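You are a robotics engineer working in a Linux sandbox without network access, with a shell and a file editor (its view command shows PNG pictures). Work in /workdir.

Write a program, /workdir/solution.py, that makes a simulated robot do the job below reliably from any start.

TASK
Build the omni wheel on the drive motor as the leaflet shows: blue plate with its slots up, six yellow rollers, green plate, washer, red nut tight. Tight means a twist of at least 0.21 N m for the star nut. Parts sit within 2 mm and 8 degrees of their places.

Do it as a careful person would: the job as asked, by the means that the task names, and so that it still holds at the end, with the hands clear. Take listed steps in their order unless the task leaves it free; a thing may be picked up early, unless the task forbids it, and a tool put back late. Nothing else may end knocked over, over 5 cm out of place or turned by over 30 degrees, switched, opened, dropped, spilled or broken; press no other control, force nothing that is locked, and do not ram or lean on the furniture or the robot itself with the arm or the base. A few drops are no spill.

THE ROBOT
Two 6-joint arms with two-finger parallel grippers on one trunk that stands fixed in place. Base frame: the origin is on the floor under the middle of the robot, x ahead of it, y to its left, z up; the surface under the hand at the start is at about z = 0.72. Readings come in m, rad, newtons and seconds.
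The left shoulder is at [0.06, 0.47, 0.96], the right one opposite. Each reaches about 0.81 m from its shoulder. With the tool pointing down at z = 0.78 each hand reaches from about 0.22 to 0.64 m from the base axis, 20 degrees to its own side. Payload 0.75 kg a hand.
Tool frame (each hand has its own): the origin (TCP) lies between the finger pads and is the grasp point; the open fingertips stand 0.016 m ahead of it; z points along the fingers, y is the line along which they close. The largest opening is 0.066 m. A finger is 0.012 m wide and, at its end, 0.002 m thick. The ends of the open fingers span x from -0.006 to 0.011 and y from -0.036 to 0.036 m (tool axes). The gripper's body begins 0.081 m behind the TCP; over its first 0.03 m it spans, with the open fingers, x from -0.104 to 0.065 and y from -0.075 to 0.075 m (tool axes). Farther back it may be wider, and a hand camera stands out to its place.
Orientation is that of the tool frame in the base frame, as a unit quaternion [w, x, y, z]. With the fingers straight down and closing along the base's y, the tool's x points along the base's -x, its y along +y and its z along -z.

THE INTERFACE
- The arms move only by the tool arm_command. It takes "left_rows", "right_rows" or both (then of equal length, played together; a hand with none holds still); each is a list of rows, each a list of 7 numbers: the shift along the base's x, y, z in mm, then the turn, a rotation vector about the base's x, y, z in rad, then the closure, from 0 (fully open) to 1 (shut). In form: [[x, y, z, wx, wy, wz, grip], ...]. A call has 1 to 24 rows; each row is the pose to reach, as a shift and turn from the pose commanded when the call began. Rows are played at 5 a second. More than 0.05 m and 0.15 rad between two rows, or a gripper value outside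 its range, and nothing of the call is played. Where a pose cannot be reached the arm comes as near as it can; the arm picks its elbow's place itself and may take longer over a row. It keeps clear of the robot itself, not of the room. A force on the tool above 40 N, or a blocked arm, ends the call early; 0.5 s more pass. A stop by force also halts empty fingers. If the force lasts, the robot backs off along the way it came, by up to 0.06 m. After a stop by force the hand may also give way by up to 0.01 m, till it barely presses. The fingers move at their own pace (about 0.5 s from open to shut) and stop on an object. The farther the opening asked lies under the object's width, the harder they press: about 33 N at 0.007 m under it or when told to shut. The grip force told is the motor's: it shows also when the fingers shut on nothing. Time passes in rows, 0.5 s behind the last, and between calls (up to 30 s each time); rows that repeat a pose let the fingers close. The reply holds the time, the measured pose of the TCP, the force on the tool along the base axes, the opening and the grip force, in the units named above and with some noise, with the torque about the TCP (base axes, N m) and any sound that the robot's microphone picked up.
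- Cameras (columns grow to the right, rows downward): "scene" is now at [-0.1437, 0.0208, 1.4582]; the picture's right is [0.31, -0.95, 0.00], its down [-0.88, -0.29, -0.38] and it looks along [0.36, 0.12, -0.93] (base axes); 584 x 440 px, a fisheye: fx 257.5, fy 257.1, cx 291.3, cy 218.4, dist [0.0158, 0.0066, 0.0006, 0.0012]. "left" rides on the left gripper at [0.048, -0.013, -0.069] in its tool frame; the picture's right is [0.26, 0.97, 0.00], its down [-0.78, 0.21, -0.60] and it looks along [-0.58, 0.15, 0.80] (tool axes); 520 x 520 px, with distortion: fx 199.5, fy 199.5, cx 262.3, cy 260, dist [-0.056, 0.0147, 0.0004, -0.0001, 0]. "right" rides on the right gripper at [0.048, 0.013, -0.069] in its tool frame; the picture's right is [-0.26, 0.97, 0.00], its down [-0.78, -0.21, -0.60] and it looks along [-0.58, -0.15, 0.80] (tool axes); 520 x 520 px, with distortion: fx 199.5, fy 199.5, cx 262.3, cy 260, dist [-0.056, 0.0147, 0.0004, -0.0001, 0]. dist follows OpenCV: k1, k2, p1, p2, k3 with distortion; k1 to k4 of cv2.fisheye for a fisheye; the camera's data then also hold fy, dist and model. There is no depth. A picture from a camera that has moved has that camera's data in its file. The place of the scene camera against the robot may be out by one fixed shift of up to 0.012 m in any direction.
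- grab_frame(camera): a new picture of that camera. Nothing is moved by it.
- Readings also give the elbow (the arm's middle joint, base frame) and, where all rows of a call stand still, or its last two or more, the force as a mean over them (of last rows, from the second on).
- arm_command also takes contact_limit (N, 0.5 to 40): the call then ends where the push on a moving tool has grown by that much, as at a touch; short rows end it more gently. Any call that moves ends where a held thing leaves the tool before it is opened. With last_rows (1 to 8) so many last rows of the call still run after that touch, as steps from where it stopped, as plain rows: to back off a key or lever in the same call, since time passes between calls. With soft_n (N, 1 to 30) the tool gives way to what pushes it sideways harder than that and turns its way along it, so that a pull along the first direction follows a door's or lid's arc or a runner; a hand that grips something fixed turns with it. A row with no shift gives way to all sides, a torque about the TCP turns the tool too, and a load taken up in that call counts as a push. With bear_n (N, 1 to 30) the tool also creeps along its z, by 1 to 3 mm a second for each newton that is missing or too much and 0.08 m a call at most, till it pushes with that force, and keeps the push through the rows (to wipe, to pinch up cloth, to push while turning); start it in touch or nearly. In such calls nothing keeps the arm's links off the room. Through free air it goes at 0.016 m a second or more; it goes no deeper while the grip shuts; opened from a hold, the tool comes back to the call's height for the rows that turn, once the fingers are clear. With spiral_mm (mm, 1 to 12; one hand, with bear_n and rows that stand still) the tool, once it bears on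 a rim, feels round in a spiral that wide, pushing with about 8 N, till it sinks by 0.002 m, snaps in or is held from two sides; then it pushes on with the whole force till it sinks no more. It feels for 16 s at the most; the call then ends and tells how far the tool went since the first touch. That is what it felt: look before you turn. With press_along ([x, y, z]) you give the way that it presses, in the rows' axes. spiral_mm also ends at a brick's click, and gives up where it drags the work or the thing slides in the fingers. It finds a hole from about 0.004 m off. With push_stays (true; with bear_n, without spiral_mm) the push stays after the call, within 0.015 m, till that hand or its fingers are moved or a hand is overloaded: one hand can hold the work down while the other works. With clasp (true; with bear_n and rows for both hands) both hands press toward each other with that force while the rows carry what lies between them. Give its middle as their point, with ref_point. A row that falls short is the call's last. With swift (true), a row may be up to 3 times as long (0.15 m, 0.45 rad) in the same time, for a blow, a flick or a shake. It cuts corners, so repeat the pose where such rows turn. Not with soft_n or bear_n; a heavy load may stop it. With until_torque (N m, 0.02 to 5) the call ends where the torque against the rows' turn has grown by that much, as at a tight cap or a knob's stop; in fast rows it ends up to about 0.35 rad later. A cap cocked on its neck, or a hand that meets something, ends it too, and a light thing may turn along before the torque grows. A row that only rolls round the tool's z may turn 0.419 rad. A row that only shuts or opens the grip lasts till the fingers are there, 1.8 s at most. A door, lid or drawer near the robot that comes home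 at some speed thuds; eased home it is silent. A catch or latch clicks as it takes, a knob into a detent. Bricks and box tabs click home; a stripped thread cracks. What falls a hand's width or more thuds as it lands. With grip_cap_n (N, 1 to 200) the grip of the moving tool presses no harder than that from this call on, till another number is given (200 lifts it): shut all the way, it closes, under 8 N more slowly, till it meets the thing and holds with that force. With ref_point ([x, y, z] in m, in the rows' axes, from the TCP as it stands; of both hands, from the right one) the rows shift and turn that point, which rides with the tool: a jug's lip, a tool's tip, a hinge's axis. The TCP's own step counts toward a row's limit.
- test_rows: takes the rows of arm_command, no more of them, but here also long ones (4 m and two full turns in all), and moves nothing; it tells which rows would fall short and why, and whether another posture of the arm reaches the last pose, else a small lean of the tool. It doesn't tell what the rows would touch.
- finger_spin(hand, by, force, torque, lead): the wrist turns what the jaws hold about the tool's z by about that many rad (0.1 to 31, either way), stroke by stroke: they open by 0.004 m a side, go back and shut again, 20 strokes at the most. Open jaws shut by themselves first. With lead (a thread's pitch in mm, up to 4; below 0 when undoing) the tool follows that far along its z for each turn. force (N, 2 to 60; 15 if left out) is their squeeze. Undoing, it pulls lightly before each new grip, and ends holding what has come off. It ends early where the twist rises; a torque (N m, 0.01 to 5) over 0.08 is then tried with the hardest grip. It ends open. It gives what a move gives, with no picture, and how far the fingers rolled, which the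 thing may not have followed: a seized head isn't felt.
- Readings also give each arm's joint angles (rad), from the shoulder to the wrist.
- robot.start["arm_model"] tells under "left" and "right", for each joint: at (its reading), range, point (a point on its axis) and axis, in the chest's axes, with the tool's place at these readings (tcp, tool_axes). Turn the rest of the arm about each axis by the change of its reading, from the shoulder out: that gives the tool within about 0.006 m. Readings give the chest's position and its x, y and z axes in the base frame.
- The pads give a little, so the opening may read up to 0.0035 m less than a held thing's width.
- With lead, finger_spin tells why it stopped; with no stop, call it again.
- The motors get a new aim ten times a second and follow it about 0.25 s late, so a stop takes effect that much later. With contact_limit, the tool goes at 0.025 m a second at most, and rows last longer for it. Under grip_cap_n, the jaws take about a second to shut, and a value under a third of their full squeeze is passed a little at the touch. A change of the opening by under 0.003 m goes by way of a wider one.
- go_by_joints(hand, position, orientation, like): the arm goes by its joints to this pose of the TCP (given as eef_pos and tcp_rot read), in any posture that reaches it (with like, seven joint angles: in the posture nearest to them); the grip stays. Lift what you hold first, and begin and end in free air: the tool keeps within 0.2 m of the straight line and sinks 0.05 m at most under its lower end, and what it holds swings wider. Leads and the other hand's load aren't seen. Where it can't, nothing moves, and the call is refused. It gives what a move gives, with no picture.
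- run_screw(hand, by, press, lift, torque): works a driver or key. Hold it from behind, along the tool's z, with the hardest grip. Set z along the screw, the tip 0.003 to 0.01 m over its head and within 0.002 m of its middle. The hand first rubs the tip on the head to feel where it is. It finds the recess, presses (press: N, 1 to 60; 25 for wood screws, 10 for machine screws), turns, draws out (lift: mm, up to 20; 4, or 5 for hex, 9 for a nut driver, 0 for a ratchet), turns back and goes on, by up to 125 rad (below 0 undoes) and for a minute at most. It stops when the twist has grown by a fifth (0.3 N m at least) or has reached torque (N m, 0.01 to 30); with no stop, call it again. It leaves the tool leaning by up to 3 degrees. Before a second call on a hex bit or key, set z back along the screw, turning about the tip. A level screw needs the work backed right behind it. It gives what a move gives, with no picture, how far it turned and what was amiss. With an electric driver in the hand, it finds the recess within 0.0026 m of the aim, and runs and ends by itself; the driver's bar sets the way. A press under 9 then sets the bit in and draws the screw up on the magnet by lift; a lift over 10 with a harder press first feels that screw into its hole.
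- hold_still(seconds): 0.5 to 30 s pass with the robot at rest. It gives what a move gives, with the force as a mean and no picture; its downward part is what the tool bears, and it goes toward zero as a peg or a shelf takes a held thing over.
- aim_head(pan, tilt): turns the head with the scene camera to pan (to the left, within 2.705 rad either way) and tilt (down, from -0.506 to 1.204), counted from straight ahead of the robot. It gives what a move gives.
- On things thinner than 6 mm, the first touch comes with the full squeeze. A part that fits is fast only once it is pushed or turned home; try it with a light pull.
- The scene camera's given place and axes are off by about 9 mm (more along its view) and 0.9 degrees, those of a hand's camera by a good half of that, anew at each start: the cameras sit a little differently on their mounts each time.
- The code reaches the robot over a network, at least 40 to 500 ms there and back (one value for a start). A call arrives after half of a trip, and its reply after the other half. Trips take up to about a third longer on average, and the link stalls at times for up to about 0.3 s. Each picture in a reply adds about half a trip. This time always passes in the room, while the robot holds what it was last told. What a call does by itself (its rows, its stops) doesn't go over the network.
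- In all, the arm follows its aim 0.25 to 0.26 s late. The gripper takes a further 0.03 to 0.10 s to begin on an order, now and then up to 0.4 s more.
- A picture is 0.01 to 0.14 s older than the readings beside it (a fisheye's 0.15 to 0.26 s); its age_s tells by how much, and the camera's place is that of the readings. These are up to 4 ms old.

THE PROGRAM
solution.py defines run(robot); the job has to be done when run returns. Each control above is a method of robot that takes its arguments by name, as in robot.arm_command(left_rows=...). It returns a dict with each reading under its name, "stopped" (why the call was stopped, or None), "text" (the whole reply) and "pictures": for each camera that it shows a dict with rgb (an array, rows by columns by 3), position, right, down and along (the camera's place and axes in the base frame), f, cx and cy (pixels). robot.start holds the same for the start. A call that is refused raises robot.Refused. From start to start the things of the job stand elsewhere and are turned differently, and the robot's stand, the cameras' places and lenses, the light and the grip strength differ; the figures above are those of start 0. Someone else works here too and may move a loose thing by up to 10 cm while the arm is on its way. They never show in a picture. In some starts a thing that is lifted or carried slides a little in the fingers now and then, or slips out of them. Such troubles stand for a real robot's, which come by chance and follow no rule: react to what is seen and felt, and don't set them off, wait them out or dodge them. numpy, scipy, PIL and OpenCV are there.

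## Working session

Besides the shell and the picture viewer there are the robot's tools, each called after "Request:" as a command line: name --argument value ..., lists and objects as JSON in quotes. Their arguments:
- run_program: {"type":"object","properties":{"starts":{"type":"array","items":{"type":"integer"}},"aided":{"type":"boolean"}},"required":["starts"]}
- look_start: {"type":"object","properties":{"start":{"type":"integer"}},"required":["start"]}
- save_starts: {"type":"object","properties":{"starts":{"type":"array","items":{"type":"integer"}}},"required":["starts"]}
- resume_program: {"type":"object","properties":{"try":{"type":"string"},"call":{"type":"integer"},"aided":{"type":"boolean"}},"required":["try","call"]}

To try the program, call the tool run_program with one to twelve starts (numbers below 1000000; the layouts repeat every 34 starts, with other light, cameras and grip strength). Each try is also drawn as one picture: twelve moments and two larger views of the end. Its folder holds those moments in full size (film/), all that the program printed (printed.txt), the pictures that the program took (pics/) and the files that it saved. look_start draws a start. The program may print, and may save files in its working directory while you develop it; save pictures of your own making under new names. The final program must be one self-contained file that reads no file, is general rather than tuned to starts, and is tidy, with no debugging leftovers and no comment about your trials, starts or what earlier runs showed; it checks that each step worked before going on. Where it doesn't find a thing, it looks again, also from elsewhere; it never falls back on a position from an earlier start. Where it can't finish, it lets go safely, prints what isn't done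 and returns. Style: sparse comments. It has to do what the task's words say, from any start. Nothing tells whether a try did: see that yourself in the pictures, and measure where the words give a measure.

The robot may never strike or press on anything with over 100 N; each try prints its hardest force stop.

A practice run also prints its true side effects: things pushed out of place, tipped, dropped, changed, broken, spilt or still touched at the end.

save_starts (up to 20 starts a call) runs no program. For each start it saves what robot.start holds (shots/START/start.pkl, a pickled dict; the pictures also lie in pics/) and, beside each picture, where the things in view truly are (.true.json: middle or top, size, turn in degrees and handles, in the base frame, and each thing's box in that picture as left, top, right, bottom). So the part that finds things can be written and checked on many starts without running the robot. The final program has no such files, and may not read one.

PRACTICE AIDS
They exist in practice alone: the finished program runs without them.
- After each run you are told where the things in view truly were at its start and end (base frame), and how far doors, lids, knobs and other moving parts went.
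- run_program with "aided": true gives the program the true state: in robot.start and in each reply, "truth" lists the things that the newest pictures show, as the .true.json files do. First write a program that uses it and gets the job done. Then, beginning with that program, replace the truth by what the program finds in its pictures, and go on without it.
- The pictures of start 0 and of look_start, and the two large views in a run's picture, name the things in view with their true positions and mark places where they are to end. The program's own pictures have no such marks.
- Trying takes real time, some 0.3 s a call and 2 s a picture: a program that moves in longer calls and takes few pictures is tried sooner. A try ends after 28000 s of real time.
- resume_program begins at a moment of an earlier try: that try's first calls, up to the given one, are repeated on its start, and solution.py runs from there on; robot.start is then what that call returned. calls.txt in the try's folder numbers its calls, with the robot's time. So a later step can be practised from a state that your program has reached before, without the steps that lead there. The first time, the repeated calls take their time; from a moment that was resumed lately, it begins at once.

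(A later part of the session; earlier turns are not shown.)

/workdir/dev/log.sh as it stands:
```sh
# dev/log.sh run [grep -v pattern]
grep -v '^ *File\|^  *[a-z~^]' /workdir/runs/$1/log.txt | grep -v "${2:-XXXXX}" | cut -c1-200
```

```bash
cd /workdir && sh dev/log.sh 015_start0 "fit#\|follow" | tail -n +3 | cut -c1-220; sh dev/log.sh 015_start10 "fit#" | tail -n 14; grep -A22 Traceback runs/015_start10/log.txt | grep File
```

```text
  25    54 spotted green plate@[549.4, -161.8, 727.9] yaw 28.3 tilt 0.7 | err [-8.6, -13.8, -0.1] yaw -2.7 tilt 0
  25    54 spotted nut@[355.1, -18.2, 730.3] yaw 20.2 tilt 0.6 | err [0.1, -4.2, -1.7] yaw -2.8 tilt 0
  25    54 spotted roller@[368.1, 58.6, 726.7] yaw -8.6 tilt 2.9 | err [4.1, -4.4, -3.3] yaw -4.6 tilt 0
  25    54 choose [[2.5]]
  25    54 plan right nut@[354.9, -18.1, 730.5] yaw 20.2 tilt 0.6 | err [-0.1, -4.1, -1.5] yaw -2.8 tilt 0 3
  28    62 seen nut@[354.5, -18.3, 731.5] yaw 20.2 tilt 1.0 | err [-0.5, -4.3, -0.5] yaw -2.8 tilt 0
  30    66   slide [0.0, 0.3, -6.6] extra [-0.2, -0.2, -0.2] err [-0.2, -0.5, -0.6] | q-pred [-0.3, 0.8, 0.8, 0.5, -0.3, -0.3] pred [0, 13, 0, 3, -14, -3]
  31    66 seen nut@[354.8, -18.1, 731.3] yaw 20.1 tilt 0.8 | err [-0.2, -4.1, -0.7] yaw -2.9 tilt 0
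  31    66 gate [0.5, 0.8, 0.6, 0.4, -0.1, 0.3]
  32    67   slide [0.8, 1.2, -7.2] extra [-1.0, -1.3, -0.2] err [-1.4, -1.7, -0.9] | q-pred [0.5, 0.9, 1.5, -0.9, -0.2, -0.6] pred [0, 15, 0, 3, -15, -4]
  33    68   slide [1.7, 2.2, -4.3] extra [1.5, 2.7, 4.2] err [-1.4, -1.3, 0.6] | q-pred [-0.4, -0.9, -0.0, 0.8, -1.1, -0.0] pred [0, 16, -17, 0, 13, 0]
  34    69   slide [1.4, 1.3, -0.6] extra [-0.3, 0.2, -0.0] err [-0.6, 0.4, -0.5] | q-pred [0.4, 0.8, 0.2, 0.5, -1.4, -1.6] pred [0, 6, -11, 0, 4, 0]
  34    69 landed [0.6, -0.4, 0.5, 0.8, -0.5, 0.0]
  35    70 closed 0.0273 33.0
  37    72 held [0.5, -0.0, -0.5, 0.2, -1.2, 0.9] nut@[352.8, -16.3, 768.0] yaw 20.0 tilt 0.5 | err [-0.2, -4.3, -1.0] yaw -3.0 tilt 0
  37    72 checkpoint
  37    72 ease -0.18364084778013692
  37    72 ease -1.0
  37    72 ease -1.0
  37    72 ease -1.0
  37    72 ease -1.0
  37    72 ease -1.0
  39    76 held [0.6, -0.1, -0.4, 0.1, -1.4, 0.9] nut@[451.0, 9.5, 890.5] yaw -1.7 tilt 0.7 | err [0.0, -4.5, -1.5] yaw -2.7 tilt 1
  41    80   slide [-0.1, 0.5, -3.3] extra [0.0, 0.1, -0.5] err [-0.2, -0.7, -2.1] | q-pred [0.0, 1.0, 4.5, -1.6, -2.6, 0.6] pred [1, 3, 5, 0, -9, 0]
  42    80 held [0.6, 0.0, -0.5, 0.3, -1.4, 0.8] nut@[449.2, 8.5, 863.7] yaw -2.2 tilt 0.6 | err [0.2, -5.5, -1.3] yaw -3.2 tilt 1
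  42    80 gate [0.3, 0.5, 2.1, 0.6, 0.2, -0.4]
  43    81   slide [0.5, 0.7, -2.7] extra [-0.1, -0.1, -0.9] err [0.2, 0.5, 1.7] | q-pred [-0.3, -3.4, 1.4, 1.5, -2.1, -0.3] pred [0, 5, 0, 0, -6, 0]
  44    83   slide [-0.1, -0.4, -4.9] extra [-0.0, -0.0, -0.5] err [0.0, 0.7, 0.0] | q-pred [0.7, 2.9, -5.6, -0.4, 2.2, 0.2] pred [0, 0, 17, 0, -17, 0]
  45    84   slide [-0.0, -0.7, -0.0] extra [5.0, -2.8, 2.5] err [-0.4, 0.1, -1.0] | q-pred [0.2, 1.6, -0.5, 0.8, 0.6, -4.9] pred [-1, 0, 0, 0, 2, -5]
  45    84 landed [0.4, -0.1, 1.0, 0.5, 0.3, -1.0]
  46    85   slide [0.4, -0.1, -3.0] extra [0.3, 0.4, -1.1] err [0.1, 0.2, 1.5] | q-pred [0.1, -2.6, 1.0, -0.0, -1.0, 0.2] pred [0, 5, 0, 0, -3, -1]
  47    86   slide [-0.1, -0.2, -1.5] extra [0.3, 0.4, 0.4] err [-0.0, 0.0, -0.3] | q-pred [0.3, 0.3, 0.2, -0.7, -0.3, 0.3] pred [0, 2, 0, 0, 0, 0]
  48    87   slide [0.0, -0.0, -1.7] extra [0.2, 0.3, 0.4] err [-0.0, 0.1, -0.5] | q-pred [-0.2, 0.6, 0.6, 1.0, -1.4, -1.0] pred [0, 3, 0, 0, -2, 0]
  49    87 held [0.6, 0.0, -0.5, 0.4, -1.5, 1.1] nut@[449.8, 9.5, 851.2] yaw -1.8 tilt 0.7 | err [-0.2, -5.5, -0.8] yaw -2.8 tilt 0
  49    87 truth ([([0.45, 0.015, 0.852], 121.0, 0)], [-0.06, -0.01, -0.04], [-4.2, -2.8, 0.8], 0.0273, [-4.3, -1.0, -9.8, -1.0, 0.6, 0.2])
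  50    92 turned ([([0.45, 0.015, 0.851], 60.0, 0)], [0.35, -0.07, 0.11], [-5.5, -9.7, -1.7], 0.0273, [0.5, -4.3, -14.3, -1.2, 1.0, -0.1])
  52    94 open ([([0.45, 0.015, 0.851], 60.0, 0)], [-0.02, 0.06, 0.02], [4.1, 4.0, 1.0], 0.0362, [0.3, -4.5, -14.6, -1.3, 1.0, -0.3])
  55   101 nut True nut@[449.8, 9.9, 849.5] yaw -62.0 tilt 0.3 | err [-0.2, -5.1, -1.5] yaw -2.0 tilt 0 ([([0.45, 0.015, 0.851], 60.0, 0)], [-0.1, 0.03, -0.1], [0.4, 2.2, -0.4], 0.0362, [-6.7, -1.4, -
  57   107 turned ([([0.45, 0.015, 0.85], 1.0, 0)], [0.35, -0.09, 0.12], [-4.8, -9.0, -3.8], 0.0273, [-1.5, -4.3, -22.8, -1.6, 1.5, 0.2])
  59   110 open ([([0.45, 0.015, 0.85], 1.0, 0)], [-0.01, 0.03, 0.04], [4.2, 6.9, -0.2], 0.0362, [-1.5, -5.1, -22.7, -1.8, 1.4, 0.1])
  62   116 nut True nut@[449.6, 9.7, 849.2] yaw -121.8 tilt 0.3 | err [-0.4, -5.3, -0.8] yaw -2.8 tilt 0 ([([0.45, 0.015, 0.85], 1.0, 0)], [0.03, -0.02, -0.07], [-7.0, -8.3, -0.3], 0.0362, [-6.2, -1.3
  64   122 turned ([([0.45, 0.015, 0.85], -58.0, 0)], [0.14, -0.11, 0.09], [-5.9, -9.9, 1.0], 0.0272, [-0.5, -3.8, -10.7, -1.1, 0.9, 0.4])
  66   124 open ([([0.45, 0.015, 0.85], -59.0, 0)], [0.04, 0.05, 0.09], [-3.4, -4.9, 0.6], 0.0358, [-0.3, -4.0, -10.9, -1.2, 0.9, -0.2])
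  69   131 nut True nut@[449.8, 9.8, 849.1] yaw 178.9 tilt 0.2 | err [-0.2, -5.2, -0.9] yaw -2.1 tilt 0 ([([0.45, 0.015, 0.85], -59.0, 0)], [0.03, -0.08, -0.04], [-4.9, -7.4, -1.2], 0.0358, [-7.0, -1.
  71   137 turned ([([0.45, 0.015, 0.85], -119.0, 0)], [0.49, -0.02, 0.11], [-8.9, -12.7, -0.1], 0.0269, [-2.3, -4.1, -16.8, -1.6, 1.6, -0.0])
  73   140 open ([([0.45, 0.015, 0.85], -119.0, 0)], [0.05, 0.05, 0.03], [-2.4, -4.9, -0.6], 0.0361, [-1.8, -4.3, -16.5, -1.7, 1.4, -0.1])
  76   146 nut True nut@[449.7, 9.7, 848.9] yaw 118.5 tilt 0.3 | err [-0.3, -5.3, -1.1] yaw -2.5 tilt 0 ([([0.45, 0.015, 0.85], -119.0, 0)], [0.0, -0.05, -0.03], [-6.0, -6.9, -1.6], 0.0361, [-6.1, -1.
  78   152 turned ([([0.45, 0.015, 0.85], -179.0, 0)], [0.14, -0.04, 0.09], [-5.9, -9.6, 0.7], 0.0273, [-0.7, -3.9, -10.6, -1.1, 0.8, 0.1])
  80   155 open ([([0.45, 0.015, 0.85], -179.0, 0)], [0.09, 0.02, 0.06], [-4.7, -7.5, 0.0], 0.0362, [-0.8, -3.9, -11.8, -1.3, 0.9, -0.1])
  83   161 nut True nut@[449.8, 9.8, 848.6] yaw 58.4 tilt 0.2 | err [-0.2, -5.2, -1.4] yaw -2.6 tilt 0 ([([0.45, 0.015, 0.85], -179.0, 0)], [-0.03, 0.0, -0.08], [0.6, 2.3, 0.1], 0.0362, [-5.1, -0.5, -
  85   167 turned ([([0.45, 0.015, 0.85], 121.0, 0)], [-0.19, 0.05, 0.09], [-6.4, -9.0, 0.1], 0.0272, [-0.2, -4.3, -13.9, -0.9, 0.8, 0.3])
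  87   170 open ([([0.45, 0.015, 0.85], 121.0, 0)], [0.06, 0.0, -0.01], [-6.5, -10.6, -0.8], 0.0361, [-0.7, -5.6, -13.5, -1.3, 1.0, -0.4])
  90   176 nut True nut@[450.0, 9.7, 848.4] yaw -1.3 tilt 0.4 | err [-0.0, -5.3, -1.6] yaw -2.3 tilt 0 ([([0.45, 0.015, 0.85], 121.0, 0)], [-0.08, 0.02, -0.09], [-2.3, -1.7, -0.3], 0.0361, [-6.5, -1.9
  92   182 turned ([([0.45, 0.015, 0.849], 61.0, 0)], [0.21, 0.1, 0.11], [-3.5, -7.7, -3.4], 0.0271, [-2.0, -4.1, -22.7, -1.5, 1.4, 0.2])
  94   185 open ([([0.45, 0.015, 0.849], 61.0, 0)], [0.05, 0.05, 0.02], [-1.3, -2.9, -1.3], 0.0361, [-2.3, -5.1, -22.0, -1.8, 1.5, -0.0])
  97   191 nut True nut@[449.8, 9.9, 848.2] yaw -61.6 tilt 0.1 | err [-0.2, -5.1, -0.8] yaw -2.6 tilt 0 ([([0.45, 0.015, 0.849], 61.0, 0)], [-0.01, -0.07, -0.06], [-4.9, -5.9, -1.6], 0.0361, [-6.2, -2
  99   198 turned ([([0.45, 0.015, 0.849], 2.0, 0)], [0.11, 0.24, 0.12], [-6.5, -10.7, 0.2], 0.0271, [-1.5, -4.3, -15.8, -1.6, 1.3, 0.3])
 101   200 open ([([0.45, 0.015, 0.849], 2.0, 0)], [-0.01, 0.08, 0.04], [4.1, 5.9, -0.3], 0.036, [-0.2, -3.6, -16.7, -1.3, 0.9, -0.3])
 104   206 nut True nut@[449.8, 9.9, 848.1] yaw -121.1 tilt 0.1 | err [-0.2, -5.1, -0.9] yaw -3.1 tilt 0 ([([0.45, 0.015, 0.849], 2.0, 0)], [-0.06, 0.02, -0.07], [-0.2, 0.5, 0.2], 0.036, [-5.5, -2.1, 
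 106   213 turned ([([0.45, 0.015, 0.849], -58.0, 0)], [0.16, 0.07, 0.12], [-5.4, -8.2, -0.4], 0.0269, [-0.3, -4.5, -12.9, -1.1, 0.8, 0.2])
 108   215 open ([([0.45, 0.015, 0.849], -59.0, 0)], [0.03, 0.04, 0.08], [-1.1, -4.1, 0.7], 0.036, [-0.5, -5.0, -13.1, -1.2, 0.9, -0.0])
 111   222 nut True nut@[449.8, 9.9, 848.0] yaw 178.9 tilt 0.1 | err [-0.2, -5.1, -1.0] yaw -2.1 tilt 0 ([([0.45, 0.015, 0.849], -59.0, 0)], [-0.06, 0.04, -0.09], [0.6, 2.2, 0.0], 0.036, [-4.5, -0.8, 
 113   228 turned ([([0.45, 0.015, 0.849], -118.0, 0)], [0.06, -0.21, 0.09], [-5.1, -8.3, -0.2], 0.0272, [1.2, -3.3, -13.8, -0.7, 0.5, 0.1])
 115   230 open ([([0.45, 0.015, 0.849], -119.0, 0)], [0.05, -0.04, -0.02], [-7.6, -9.7, 0.7], 0.036, [-0.1, -5.4, -13.0, -1.5, 1.1, -0.3])
 118   237 nut True nut@[449.9, 9.6, 847.6] yaw 118.8 tilt 0.2 | err [-0.1, -5.4, -1.4] yaw -2.2 tilt 0 ([([0.45, 0.015, 0.849], -119.0, 0)], [-0.03, 0.0, -0.07], [-2.6, -1.3, -1.1], 0.036, [-6.2, -1.
 120   244 turned ([([0.45, 0.015, 0.849], -179.0, 0)], [0.02, 0.02, 0.07], [-1.5, -3.5, -0.1], 0.0271, [-1.9, -3.1, -15.0, -1.4, 1.0, 0.1])
 122   246 open ([([0.45, 0.015, 0.849], -179.0, 0)], [-0.05, -0.04, 0.0], [-1.4, -3.2, 0.4], 0.0359, [-1.9, -2.9, -15.1, -1.3, 0.9, 0.1])
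 125   252 nut True nut@[449.9, 9.6, 847.4] yaw 59.1 tilt 0.2 | err [-0.1, -5.4, -1.6] yaw -1.9 tilt 0 ([([0.45, 0.015, 0.849], -179.0, 0)], [0.03, -0.05, -0.04], [-7.0, -6.2, -1.3], 0.0359, [-6.5, -2
 127   259 turned ([([0.45, 0.015, 0.848], 121.0, 0)], [0.17, 0.11, 0.09], [-7.5, -10.9, 0.0], 0.0271, [-3.0, -3.8, -17.1, -1.5, 1.6, 0.2])
 129   261 open ([([0.45, 0.015, 0.848], 121.0, 0)], [-0.04, 0.07, 0.03], [2.0, 3.1, 1.5], 0.0364, [-1.9, -3.3, -16.9, -1.4, 1.4, 0.3])
 132   267 nut True nut@[449.8, 9.7, 847.2] yaw -1.3 tilt 0.2 | err [-0.2, -5.3, -0.8] yaw -2.3 tilt 0 ([([0.45, 0.015, 0.848], 121.0, 0)], [0.02, -0.06, -0.06], [-7.2, -6.1, -0.9], 0.0364, [-6.9, -1.
 134   274 turned ([([0.45, 0.015, 0.848], 61.0, 0)], [0.01, -0.06, 0.1], [-6.9, -11.1, 0.3], 0.0269, [-1.6, -3.6, -13.8, -1.2, 1.0, 0.2])
 136   276 open ([([0.45, 0.015, 0.848], 61.0, 0)], [0.06, -0.01, 0.08], [-7.0, -10.5, -1.1], 0.0358, [-1.7, -3.9, -13.5, -1.5, 1.2, -0.3])
 139   282 nut True nut@[450.0, 9.7, 847.1] yaw -61.5 tilt 0.3 | err [-0.0, -5.3, -0.9] yaw -2.5 tilt 0 ([([0.45, 0.015, 0.848], 61.0, 0)], [-0.01, -0.08, -0.06], [-4.1, -4.9, -1.1], 0.0358, [-6.1, -2
 141   289 turned ([([0.45, 0.015, 0.848], 1.0, 0)], [0.39, 0.13, 0.11], [-6.7, -12.1, -2.1], 0.0268, [-2.4, -4.4, -23.3, -1.7, 1.7, 0.1])
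 143   292 open ([([0.45, 0.015, 0.848], 1.0, 0)], [-0.06, 0.02, 0.04], [5.8, 8.4, -0.3], 0.0359, [-0.6, -4.2, -21.6, -1.7, 1.1, -0.2])
 146   298 nut True nut@[449.7, 9.7, 846.9] yaw -121.7 tilt 0.2 | err [-0.3, -5.3, -1.1] yaw -2.7 tilt 0 ([([0.45, 0.015, 0.848], 1.0, 0)], [0.01, -0.06, -0.05], [-6.7, -7.4, -2.1], 0.0359, [-6.1, -1.
  14    34   follow r err [-0.2, -0.7, 0.2, 0.0, -0.1, 0.1] half [4.1, 7.9, 8.2, 3.0, 1.6, 3.0] bend 1.07
  16    38   follow r err [1.0, 0.1, 0.3, 0.1, -0.1, -0.0] half [4.2, 8.7, 9.2, 3.0, 1.6, 3.0] bend 0.88
  18    44   follow r err [0.7, 0.1, -1.1, -0.3, -0.2, -0.0] half [3.9, 8.6, 9.0, 3.0, 2.1, 3.0] bend 0.88
  20    48   follow r err [-0.5, -0.4, -6.1, -0.5, 0.6, -0.3] half [3.9, 8.6, 9.0, 2.1, 2.1, 3.0] bend 0.97
  22    52   follow r err [1.8, 1.9, 3.7, 0.8, -0.3, 0.4] half [3.9, 10.5, 8.4, 2.1, 2.1, 3.7] bend 0.96
  24    55   follow r err [-0.6, -0.9, -0.6, 0.1, -0.1, -0.1] half [4.2, 10.2, 6.5, 2.5, 2.3, 4.7] bend 1.07
  26    59   follow r err [0.8, -0.2, -1.4, -0.3, -0.0, -0.2] half [4.1, 10.6, 5.6, 2.5, 2.4, 5.0] bend 1.51
  27    59 spotted green plate@[557.6, -301.9, 723.9] yaw 31.1 tilt 0.6 | err [-3.4, 0.1, -4.1] yaw -0.9 tilt 0
  27    59 spotted nut@[584.2, -187.6, 729.4] yaw 38.1 tilt 0.3 | err [0.2, -0.6, -2.6] yaw -2.9 tilt 0
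  27    59 choose [[3.2]]
  27    59 plan right nut@[584.2, -187.6, 729.4] yaw 38.1 tilt 0.3 | err [0.2, -0.6, -2.6] yaw -2.9 tilt 0 4
  28    62 Traceback (most recent call last):
<run_path>.Trouble: there is no clear way

  File "solution.py", line 1659, in run
  File "solution.py", line 1672, in main
  File "solution.py", line 1434, in fetch
  File "solution.py", line 1249, in travel
```

```bash
cd /workdir && ls && wc -l src/*.py dev/*
```

```text
__pycache__
dev
pics
runs
shots
solution.py
src
start0
tmp
   88 src/a_head.py
  107 src/b_view.py
   94 src/c_shape.py
  149 src/d_fit.py
  296 src/e_arm.py
   85 src/f_parts.py
  110 src/g_room.py
  156 src/h_gauge.py
  102 src/i_scene.py
  407 src/k_job.py
   42 dev/ba8.py
   39 dev/cam.py
   12 dev/close.py
   52 dev/exp008.py
   24 dev/fake.py
   97 dev/lib.py
    2 dev/log.sh
    6 dev/mk.sh
   11 dev/parts.py
   72 dev/xl.py
   36 dev/xlib.py
 1987 total
```

```bash
cd /workdir && cat src/a_head.py src/b_view.py src/c_shape.py src/d_fit.py
```

```text
"""Builds the omni wheel on the drive motor: blue plate, six rollers, green plate, washer, nut."""
import copy

import cv2
import numpy as np
from scipy import ndimage
from scipy.optimize import linear_sum_assignment
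from scipy.spatial import ConvexHull
from scipy.spatial.transform import Rotation

MM = 1e-3
DEG = np.pi / 180
SIXTH = np.pi / 3
UP = np.array([0.0, 0.0, 1.0])
HANDS = ("left", "right")
TABLE = 0.72


# ---------------------------------------------------------------- rigid motions

def rot(v):
    return Rotation.from_rotvec(v).as_matrix()


def rotvec(R):
    return Rotation.from_matrix(R).as_rotvec()


def rz(a):
    c, s = np.cos(a), np.sin(a)
    return np.array([[c, -s, 0], [s, c, 0], [0, 0, 1.0]])


def pose(p=(0, 0, 0), R=None):
    T = np.eye(4)
    T[:3, 3] = p
    if R is not None:
        T[:3, :3] = R
    return T


def inv(T):
    return pose(-T[:3, :3].T @ T[:3, 3], T[:3, :3].T)


def apply(T, X):
    return np.asarray(X) @ T[:3, :3].T + T[:3, 3]


def shifted(T, d):
    return pose(T[:3, 3] + d, T[:3, :3])


def unit(v):
    return v / np.maximum(np.linalg.norm(v, axis=-1, keepdims=True), 1e-12)


def wrap(a, period=2 * np.pi):
    return (a + period / 2) % period - period / 2


def heading(v):
    return np.arctan2(v[1], v[0])


def flat(a):
    return np.array([np.cos(a), np.sin(a), 0.0])


def gap(A, B):
    """Shift and turn that lead from pose A to pose B."""
    return np.r_[B[:3, 3] - A[:3, 3], rotvec(B[:3, :3] @ A[:3, :3].T)]


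def nudged(T, d):
    return pose(T[:3, 3] + d[:3], rot(d[3:]) @ T[:3, :3])


def lever(pivot, point):
    """How a shift and a turn about the pivot move a pose at the point."""
    return np.block([[np.eye(3), np.cross(np.eye(3), point - pivot).T], [np.zeros((3, 3)), np.eye(3)]])


def turn_between(a, b):
    axis = np.cross(a, b)
    return rot(unit(axis) * np.arctan2(np.linalg.norm(axis), a @ b))


# ---------------------------------------------------------------- pictures

# Hue and its half width in degrees, and the saturation at which a pixel begins to count and counts in full.
HUES = {"blue": (216, 18, 0.22, 0.38), "green": (142, 26, 0.15, 0.30),
        "red": (350, 22, 0.20, 0.38), "yellow": (51, 20, 0.42, 0.58)}


class View:
    """One picture with its lens; T is the camera's pose."""

    def __init__(self, pic):
        self.rgb = np.asarray(pic["rgb"], np.float32)
        u, _, v = np.linalg.svd(np.array([pic["right"], pic["down"], pic["along"]], float).T)
        self.T = pose(pic["position"], u @ v)
        self.f = np.array([pic["f"], pic.get("fy", pic["f"])])
        self.c = np.array([pic["cx"], pic["cy"]])
        self.k = np.r_[pic.get("dist", []), np.zeros(5)]
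        self.fisheye = pic.get("model") == "fisheye"
        self.size = np.array(self.rgb.shape[1::-1])
        self.maps = {}

    def _bend(self, r2):
        k = self.k
        if self.fisheye:
            return 1 + r2 * (k[0] + r2 * (k[1] + r2 * (k[2] + r2 * k[3])))
        return 1 + r2 * (k[0] + r2 * (k[1] + r2 * k[4]))

    def _skew(self, a):
        x, y, k = a[..., 0], a[..., 1], self.k
        r2 = x * x + y * y
        return np.stack([2 * k[2] * x * y + k[3] * (r2 + 2 * x * x),
                         k[2] * (r2 + 2 * y * y) + 2 * k[3] * x * y], -1)

    def project(self, X):
        """Pixels of points given in the camera's frame."""
        if self.fisheye:
            r = np.maximum(np.hypot(X[..., 0], X[..., 1]), 1e-9)
            t = np.arctan2(r, X[..., 2])
            a = X[..., :2] * (t * self._bend(t * t) / r)[..., None]
        else:
            a = np.clip(X[..., :2] / np.maximum(X[..., 2:], 1e-4), -4, 4)
            a = a * self._bend((a * a).sum(-1))[..., None] + self._skew(a)
        return a * self.f + self.c

    def rays(self, uv):
        d = (np.asarray(uv, float) - self.c) / self.f
        a = d
        for _ in range(12):
            a = (d if self.fisheye else d - self._skew(a)) / self._bend((a * a).sum(-1))[..., None]
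        if self.fisheye:
            t = np.maximum(np.linalg.norm(a, axis=-1, keepdims=True), 1e-9)
            return np.concatenate([a * np.sin(t) / t, np.cos(t)], -1)
        return unit(np.concatenate([a, np.ones_like(a[..., :1])], -1))

    def pixels(self, X):
        return self.project(apply(inv(self.T), X))

    def on_level(self, uv, z):
        r = self.rays(uv) @ self.T[:3, :3].T
        return self.T[:3, 3] + r * ((z - self.T[2, 3]) / np.minimum(r[..., 2], -1e-3))[..., None]

    def inside(self, uv, margin=3):
        return ((uv > margin) & (uv < self.size - 1 - margin)).all(-1)

    def sample(self, image, uv):
        shape = uv.shape[:-1]
        if uv.size == 0:
            return np.zeros(shape + image.shape[2:], np.float32)
        m = uv.reshape(shape[0], -1, 2).astype(np.float32)
        out = cv2.remap(image, m, None, cv2.INTER_LINEAR, borderMode=cv2.BORDER_REPLICATE)
        return out.reshape(shape + image.shape[2:])

    def colour(self, name):
        """How much each pixel looks like the plastic of that colour, 0 to 1."""
        if name not in self.maps:
            rgb = cv2.GaussianBlur(self.balanced(), (0, 0), 0.6)
            middle, width, pale, full = HUES[name]
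            off = wrap(cv2.cvtColor(rgb, cv2.COLOR_RGB2HSV)[..., 0] - middle, 360)
            strength = (rgb.max(-1) - rgb.min(-1)) / (rgb.max(-1) + 12)
            if name == "yellow":
                # Wood is more orange and paler.
                strength = strength + 0.012 * np.minimum(off + 11, 15)
            self.maps[name] = (ramp(np.abs(off), width + 8, width) * ramp(strength, pale, full)).astype(np.float32)
        return self.maps[name]

    def slopes(self):
        """Gradients of the brightness, relative to it."""
        if "slopes" not in self.maps:
            grey = cv2.GaussianBlur(np.log(self.rgb.mean(-1) + 30), (0, 0), 0.9)
            self.maps["slopes"] = np.dstack(np.gradient(grey)[::-1])
        return self.maps["slopes"]

    def balanced(self):
        """The picture with the colour cast taken out, going by its greyish parts."""
        if "balanced" not in self.maps:
            px = self.rgb[::4, ::4].reshape(-1, 3)
            top, low = px.max(1), px.min(1)
            grey = px[(top > 50) & (top < 245) & (top - low < 0.33 * top)]
            cast = np.median(grey / grey.mean(1, keepdims=True), 0) if len(grey) > 200 else np.ones(3)
            self.maps["balanced"] = self.rgb / cast.astype(np.float32)
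        return self.maps["balanced"]


def ramp(v, zero, one):
    return np.clip((v - zero) / (one - zero), 0, 1)


# ---------------------------------------------------------------- shapes

class Shape:
    """A union of convex pieces, with points strewn along their edges.

    keep picks the points that are fit to measure by; creases says whether edges within the outline show."""

    def __init__(self, pieces, spacing=0.8 * MM, keep=None, creases=False):
        planes, self.starts, self.creases, rows = [], [], creases, []
        for corners in pieces:
            hull = ConvexHull(corners)
            self.starts.append(sum(map(len, planes)))
            planes.append(hull.equations[np.unique(hull.equations.round(6), axis=0, return_index=True)[1]])
            for i, (tri, near) in enumerate(zip(hull.simplices, hull.neighbors)):
                for k, j in enumerate(near):
                    n1, n2 = hull.equations[i, :3], hull.equations[j, :3]
                    if j < i or n1 @ n2 > 1 - 1e-7:
                        continue
                    a, b = corners[np.delete(tri, k)]
                    length = np.linalg.norm(b - a)
                    count = max(1, round(length / spacing))
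                    for s in (np.arange(count) + 0.5) / count:
                        rows.append(np.r_[a + s * (b - a), (b - a) / length, n1, n2, length / count])
        self.planes = np.vstack(planes).astype(np.float32)
        rows = np.array(rows)
        for a, b in ((1, 1), (1, -0.3), (-0.3, 1)):
            rows = rows[self.depth(rows[:, :3] + 0.1 * MM * (a * rows[:, 6:9] + b * rows[:, 9:12])) > 0.005 * MM]
        rows = rows[keep(*rows[:, :3].T / MM)] if keep else rows
        self.points, self.tangents, self.n1, self.n2 = (rows[:, i:i + 3] for i in (0, 3, 6, 9))
        self.lengths = rows[:, 12]
        self.size = np.linalg.norm(np.vstack(pieces), axis=1).max()

    def depth(self, X):
        """Roughly how far points lie outside the shape."""
        d = X @ self.planes[:, :3].T + self.planes[:, 3]
        return np.maximum.reduceat(d, self.starts, axis=1).min(1)

    def reach(self, eye, directions):
        """Length of each ray up to the shape, infinite where it misses."""
        slope = directions.astype(np.float32) @ self.planes[:, :3].T
        slope[slope == 0] = 1e-12
        t = -(self.planes[:, :3] @ eye + self.planes[:, 3]).astype(np.float32) / slope
        enter = np.maximum.reduceat(np.where(slope < 0, t, 0), self.starts, axis=1)
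        leave = np.minimum.reduceat(np.where(slope > 0, t, np.inf), self.starts, axis=1)
        return np.where(enter < leave, enter, np.inf).min(1)

    def reach_from_camera(self, T, rays):
        return self.reach(inv(T)[:3, 3], rays @ T[:3, :3])


def prism(outline, z0, z1):
    outline = np.asarray(outline, float)
    return np.vstack([np.c_[outline, np.full(len(outline), z)] for z in (z0, z1)]) * MM


def box(low, high):
    return prism([(x, y) for x in (low[0], high[0]) for y in (low[1], high[1])], low[2], high[2])


def ring(radius, n, phase=0.0):
    a = phase + 2 * np.pi * np.arange(n) / n
    return radius * np.c_[np.cos(a), np.sin(a)]


def square(half):
    return ring(half * np.sqrt(2), 4, np.pi / 4)


def hexagon(apothem, phase=0.0):
    return ring(apothem / np.cos(SIXTH / 2), 6, phase)


def lathe(profile, n=32):
    """A convex body of revolution from (radius, height) pairs in mm."""
    return np.vstack([np.c_[ring(r, n), np.full(n, z)] for r, z in profile]) * MM


def sixfold(pieces):
    return [p @ rz(k * SIXTH).T for k in range(6) for p in pieces]


def hex_sector(inner, outer, z0, z1):
    t = np.tan(SIXTH / 2)
    return prism([(inner, -inner * t), (inner, inner * t), (outer, outer * t), (outer, -outer * t)], z0, z1)


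def post(core, half, rim, z0, z1):
    """The wedge between two roller pockets."""
    first = np.arcsin(half / rim)
    arc = [rim * flat(a)[:2] for a in np.linspace(first, SIXTH - first, 5)]
    foot = np.array([core, half, 0])
    return prism(arc + [foot[:2], (rz(SIXTH) @ (foot * [1, -1, 1]))[:2]], z0, z1)


# ---------------------------------------------------------------- fitting shapes to pictures

def outline(view, shape, T, others=(), clear=2.5):
    """Visible edge points of a shape at pose T in the camera's frame.

    Gives their indices, pixels and outward normals in the picture. The others are shapes with
    their poses, which hide it where they are in front, or anywhere if they look the same."""
    eye = inv(T)[:3, 3]
    sight = shape.points - eye
    f1, f2 = (sight * shape.n1).sum(1) < 0, (sight * shape.n2).sum(1) < 0
    wanted = f1 != f2
    if shape.creases:
        wanted |= f1 & f2 & ((shape.n1 * shape.n2).sum(1) < 0.8)
    idx = np.flatnonzero(wanted)
    X = apply(T, shape.points[idx])
    uv = view.project(X)
    along = view.project(X + 0.1 * MM * shape.tangents[idx] @ T[:3, :3].T) - uv
    normal = unit(along[:, ::-1] * [1, -1])
    side = view.project(X + 0.1 * MM * (shape.n1[idx] + shape.n2[idx]) @ T[:3, :3].T) - uv
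    normal *= np.where((normal * side).sum(1) < 0, -1, 1)[:, None]
    ok = view.inside(uv, 5) & (X[:, 2] > 0.01) & (np.linalg.norm(along, axis=1) > 0.02 * view.f[0] * MM / X[:, 2])
    idx, X, uv, normal = idx[ok], X[ok], uv[ok], normal[ok]
    if len(idx) == 0:
        return idx, uv, normal
    far = np.linalg.norm(X, axis=1)
    if shape.creases:
        ok = shape.reach_from_camera(T, view.rays(uv + 0.3 * normal)) > far - 1.0 * MM
    else:
        ok = np.ones(len(idx), bool)
        for d in (0.3, clear):
            ok[ok] = np.isinf(shape.reach_from_camera(T, view.rays(uv[ok] + d * normal[ok])))
    for other, where in others:
        for d in (-clear, clear):
            ok[ok] = other.reach_from_camera(where, view.rays(uv[ok] + d * normal[ok])) > far[ok] + (other is shape)
    return idx[ok], uv[ok], normal[ok]


def colour_edges(view, colour, uv, normal, span):
    """Offsets along the normals to where the colour ends, and how sure each is."""
    steps = np.arange(-span - 2, span + 2.01, 0.5)
    v = view.sample(view.colour(colour), uv[:, None] + steps[:, None] * normal[:, None])
    drop = (v[:, :-8] + v[:, 2:-6] - v[:, 6:-2] - v[:, 8:]) / 2
    steps = steps[4:-4]
    best = np.argmax(drop * np.exp(-0.5 * (steps / (1.2 * span)) ** 2), 1)
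    sure = drop[np.arange(len(uv)), best]
    offset = steps[best]
    fine = np.arange(-2.5, 2.51, 0.5)
    for _ in range(2):
        c = view.sample(view.rgb, uv[:, None] + (offset[:, None] + fine)[..., None] * normal[:, None])
        inner, outer = c[:, :2].mean(1), c[:, -2:].mean(1)
        across = inner - outer
        share = ((c - outer[:, None]) * across[:, None]).sum(-1) / ((across * across).sum(-1)[:, None] + 1)
        offset = offset + np.clip(np.clip(share, 0, 1).sum(1) * 0.5 - 2.75, -1.2, 1.2)
    return offset, ramp(sure, 0.2, 0.5)


def plain_edges(view, uv, normal, span):
    """The same for any edge, whatever its colours."""
    steps = np.arange(-span - 1.5, span + 1.51, 0.5)
    along = normal[:, None, ::-1] * [1, -1]
    at = uv[:, None] + steps[:, None] * normal[:, None]
    c = sum(view.sample(view.rgb, at + s * along) for s in (-1, 0, 1)) / 3
    rise = np.linalg.norm(c[:, 4:] - c[:, :-4], axis=-1) / ((c[:, 4:] + c[:, :-4]).mean(-1) + 60)
    steps = steps[2:-2]
    peak = (rise[:, 1:-1] >= rise[:, :-2]) & (rise[:, 1:-1] >= rise[:, 2:])
    worth = np.minimum(rise[:, 1:-1], 0.25) * peak * np.exp(-0.5 * (steps[1:-1] / (0.6 * span)) ** 2)
    best, row = np.argmax(worth, 1) + 1, np.arange(len(uv))
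    a, b, c = rise[row, best - 1], rise[row, best], rise[row, best + 1]
    offset = steps[best] + 0.5 * np.clip((a - c) / (2 * (a - 2 * b + c) - 1e-9), -0.5, 0.5)
    return offset, ramp(b, 0.03, 0.12) * (worth.max(1) > 0)


def slide_outline(view, shape, T, colour, others, radius):
    """Slides the outline over the picture; gives the best match's score and pose."""
    _, uv, normal = outline(view, shape, T, others)
    if len(uv) < 12:
        return 0.0, T
    picked = np.linspace(0, len(uv) - 1, min(len(uv), 160)).astype(int)
    radius = int(np.ceil(radius))
    image = view.colour(colour)[..., None] if colour else view.slopes()
    image = np.pad(image, ((radius, radius), (radius, radius), (0, 0)), mode="edge")

    def window(at):
        u, v = np.round(at).astype(int)
        return image[v:v + 2 * radius + 1, u:u + 2 * radius + 1]

    if colour:
        score = sum(window(p - 1.5 * n) - window(p + 1.5 * n) for p, n in zip(uv[picked], normal[picked]))[..., 0]
    else:
        score = sum(np.clip((np.abs(window(p) @ n) - np.abs(window(p) @ [n[1], -n[0]])) / 0.05, -0.5, 1)
                    for p, n in zip(uv[picked], normal[picked]))
    best = np.array(np.unravel_index(np.argmax(score), score.shape))[::-1] - radius
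    middle = uv.mean(0)
    R = turn_between(*view.rays(np.array([middle, middle + best])))
    pivot = view.rays(middle) * np.linalg.norm(apply(T, shape.points.mean(0)))
    return score.max() / len(picked), shifted(T, R @ pivot - pivot)


def shift_dark_shape(view, shape, T):
    """Shifts a dark shape in space till it is darker just inside its outline than just outside."""
    idx, _, normal = outline(view, shape, T)
    idx, normal = idx[::2], normal[::2]
    light = cv2.GaussianBlur(np.log(view.rgb.mean(-1) + 10), (0, 0), 1.0)
    for step, count in ((2 * MM, 8), (0.6 * MM, 3)):
        shifts = (np.mgrid[(slice(-count, count + 1),) * 3].reshape(3, -1).T * step)[:, None]
        uv = view.project(apply(T, shape.points[idx]) + shifts)
        rise = view.sample(light, uv + 2500 * step * normal) - view.sample(light, uv - 2500 * step * normal)
        T = shifted(T, shifts[np.clip(rise, -0.4, 0.4).mean(1).argmax(), 0])
    return T


class Fit:
    """A shape's pose in the camera's frame, with what the picture tells about it.

    share is the part of the outline that was found, count its length in steps of four pixels."""

    def __init__(self, T, info, share, count):
        self.T, self.info, self.share, self.count = T, info, share, count


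def fit_shape(view, shape, T, colour=None, others=(), prior=None, spans=(8, 5, 3, 2, 2)):
    """Moves the pose T till the shape's edges lie on the picture's.

    prior is (pose, 6x6 information) for shifts and turns about the shape's origin."""
    T0, firm = prior if prior else (T, np.diag([1 / 0.05 ** 2] * 3 + [1 / 0.5 ** 2] * 3))
    for span in spans:
        idx, uv, normal = outline(view, shape, T, others)
        if len(idx) < 12:
            return Fit(T, np.zeros((6, 6)), 0.0, 0.0)
        offset, sure = colour_edges(view, colour, uv, normal, span) if colour else plain_edges(view, uv, normal, span)
        goal = uv + offset[:, None] * normal
        # Neighbouring pixels tell much the same, so a point counts by the length that it stands for.
        X = apply(T, shape.points[idx])
        ends = view.project(X + shape.lengths[idx, None] * shape.tangents[idx] @ T[:3, :3].T)
        weight = np.minimum(np.linalg.norm(ends - uv, axis=1), 4) / 4
        for _ in range(3):
            X = apply(T, shape.points[idx])
            at = view.project(X)
            slope = np.stack([((view.project(X + 1e-5 * e) - at) * normal).sum(1) for e in np.eye(3)], 1) / 1e-5
            J = np.c_[slope, np.cross(X - T[:3, 3], slope)]
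            miss = ((goal - at) * normal).sum(1)
            scale = 0.25 * span
            w = weight * sure / (1 + (miss / scale) ** 2) ** 2 / max(scale, 0.5) ** 2
            info = J.T @ (J * w[:, None])
            T = nudged(T, np.linalg.solve(info + firm, J.T @ (w * miss) + firm @ gap(T, T0)))
    count = (weight * (np.abs(miss) < 1.0) * (sure > 0.3)).sum()
    return Fit(T, info, count / weight.sum(), count)
```

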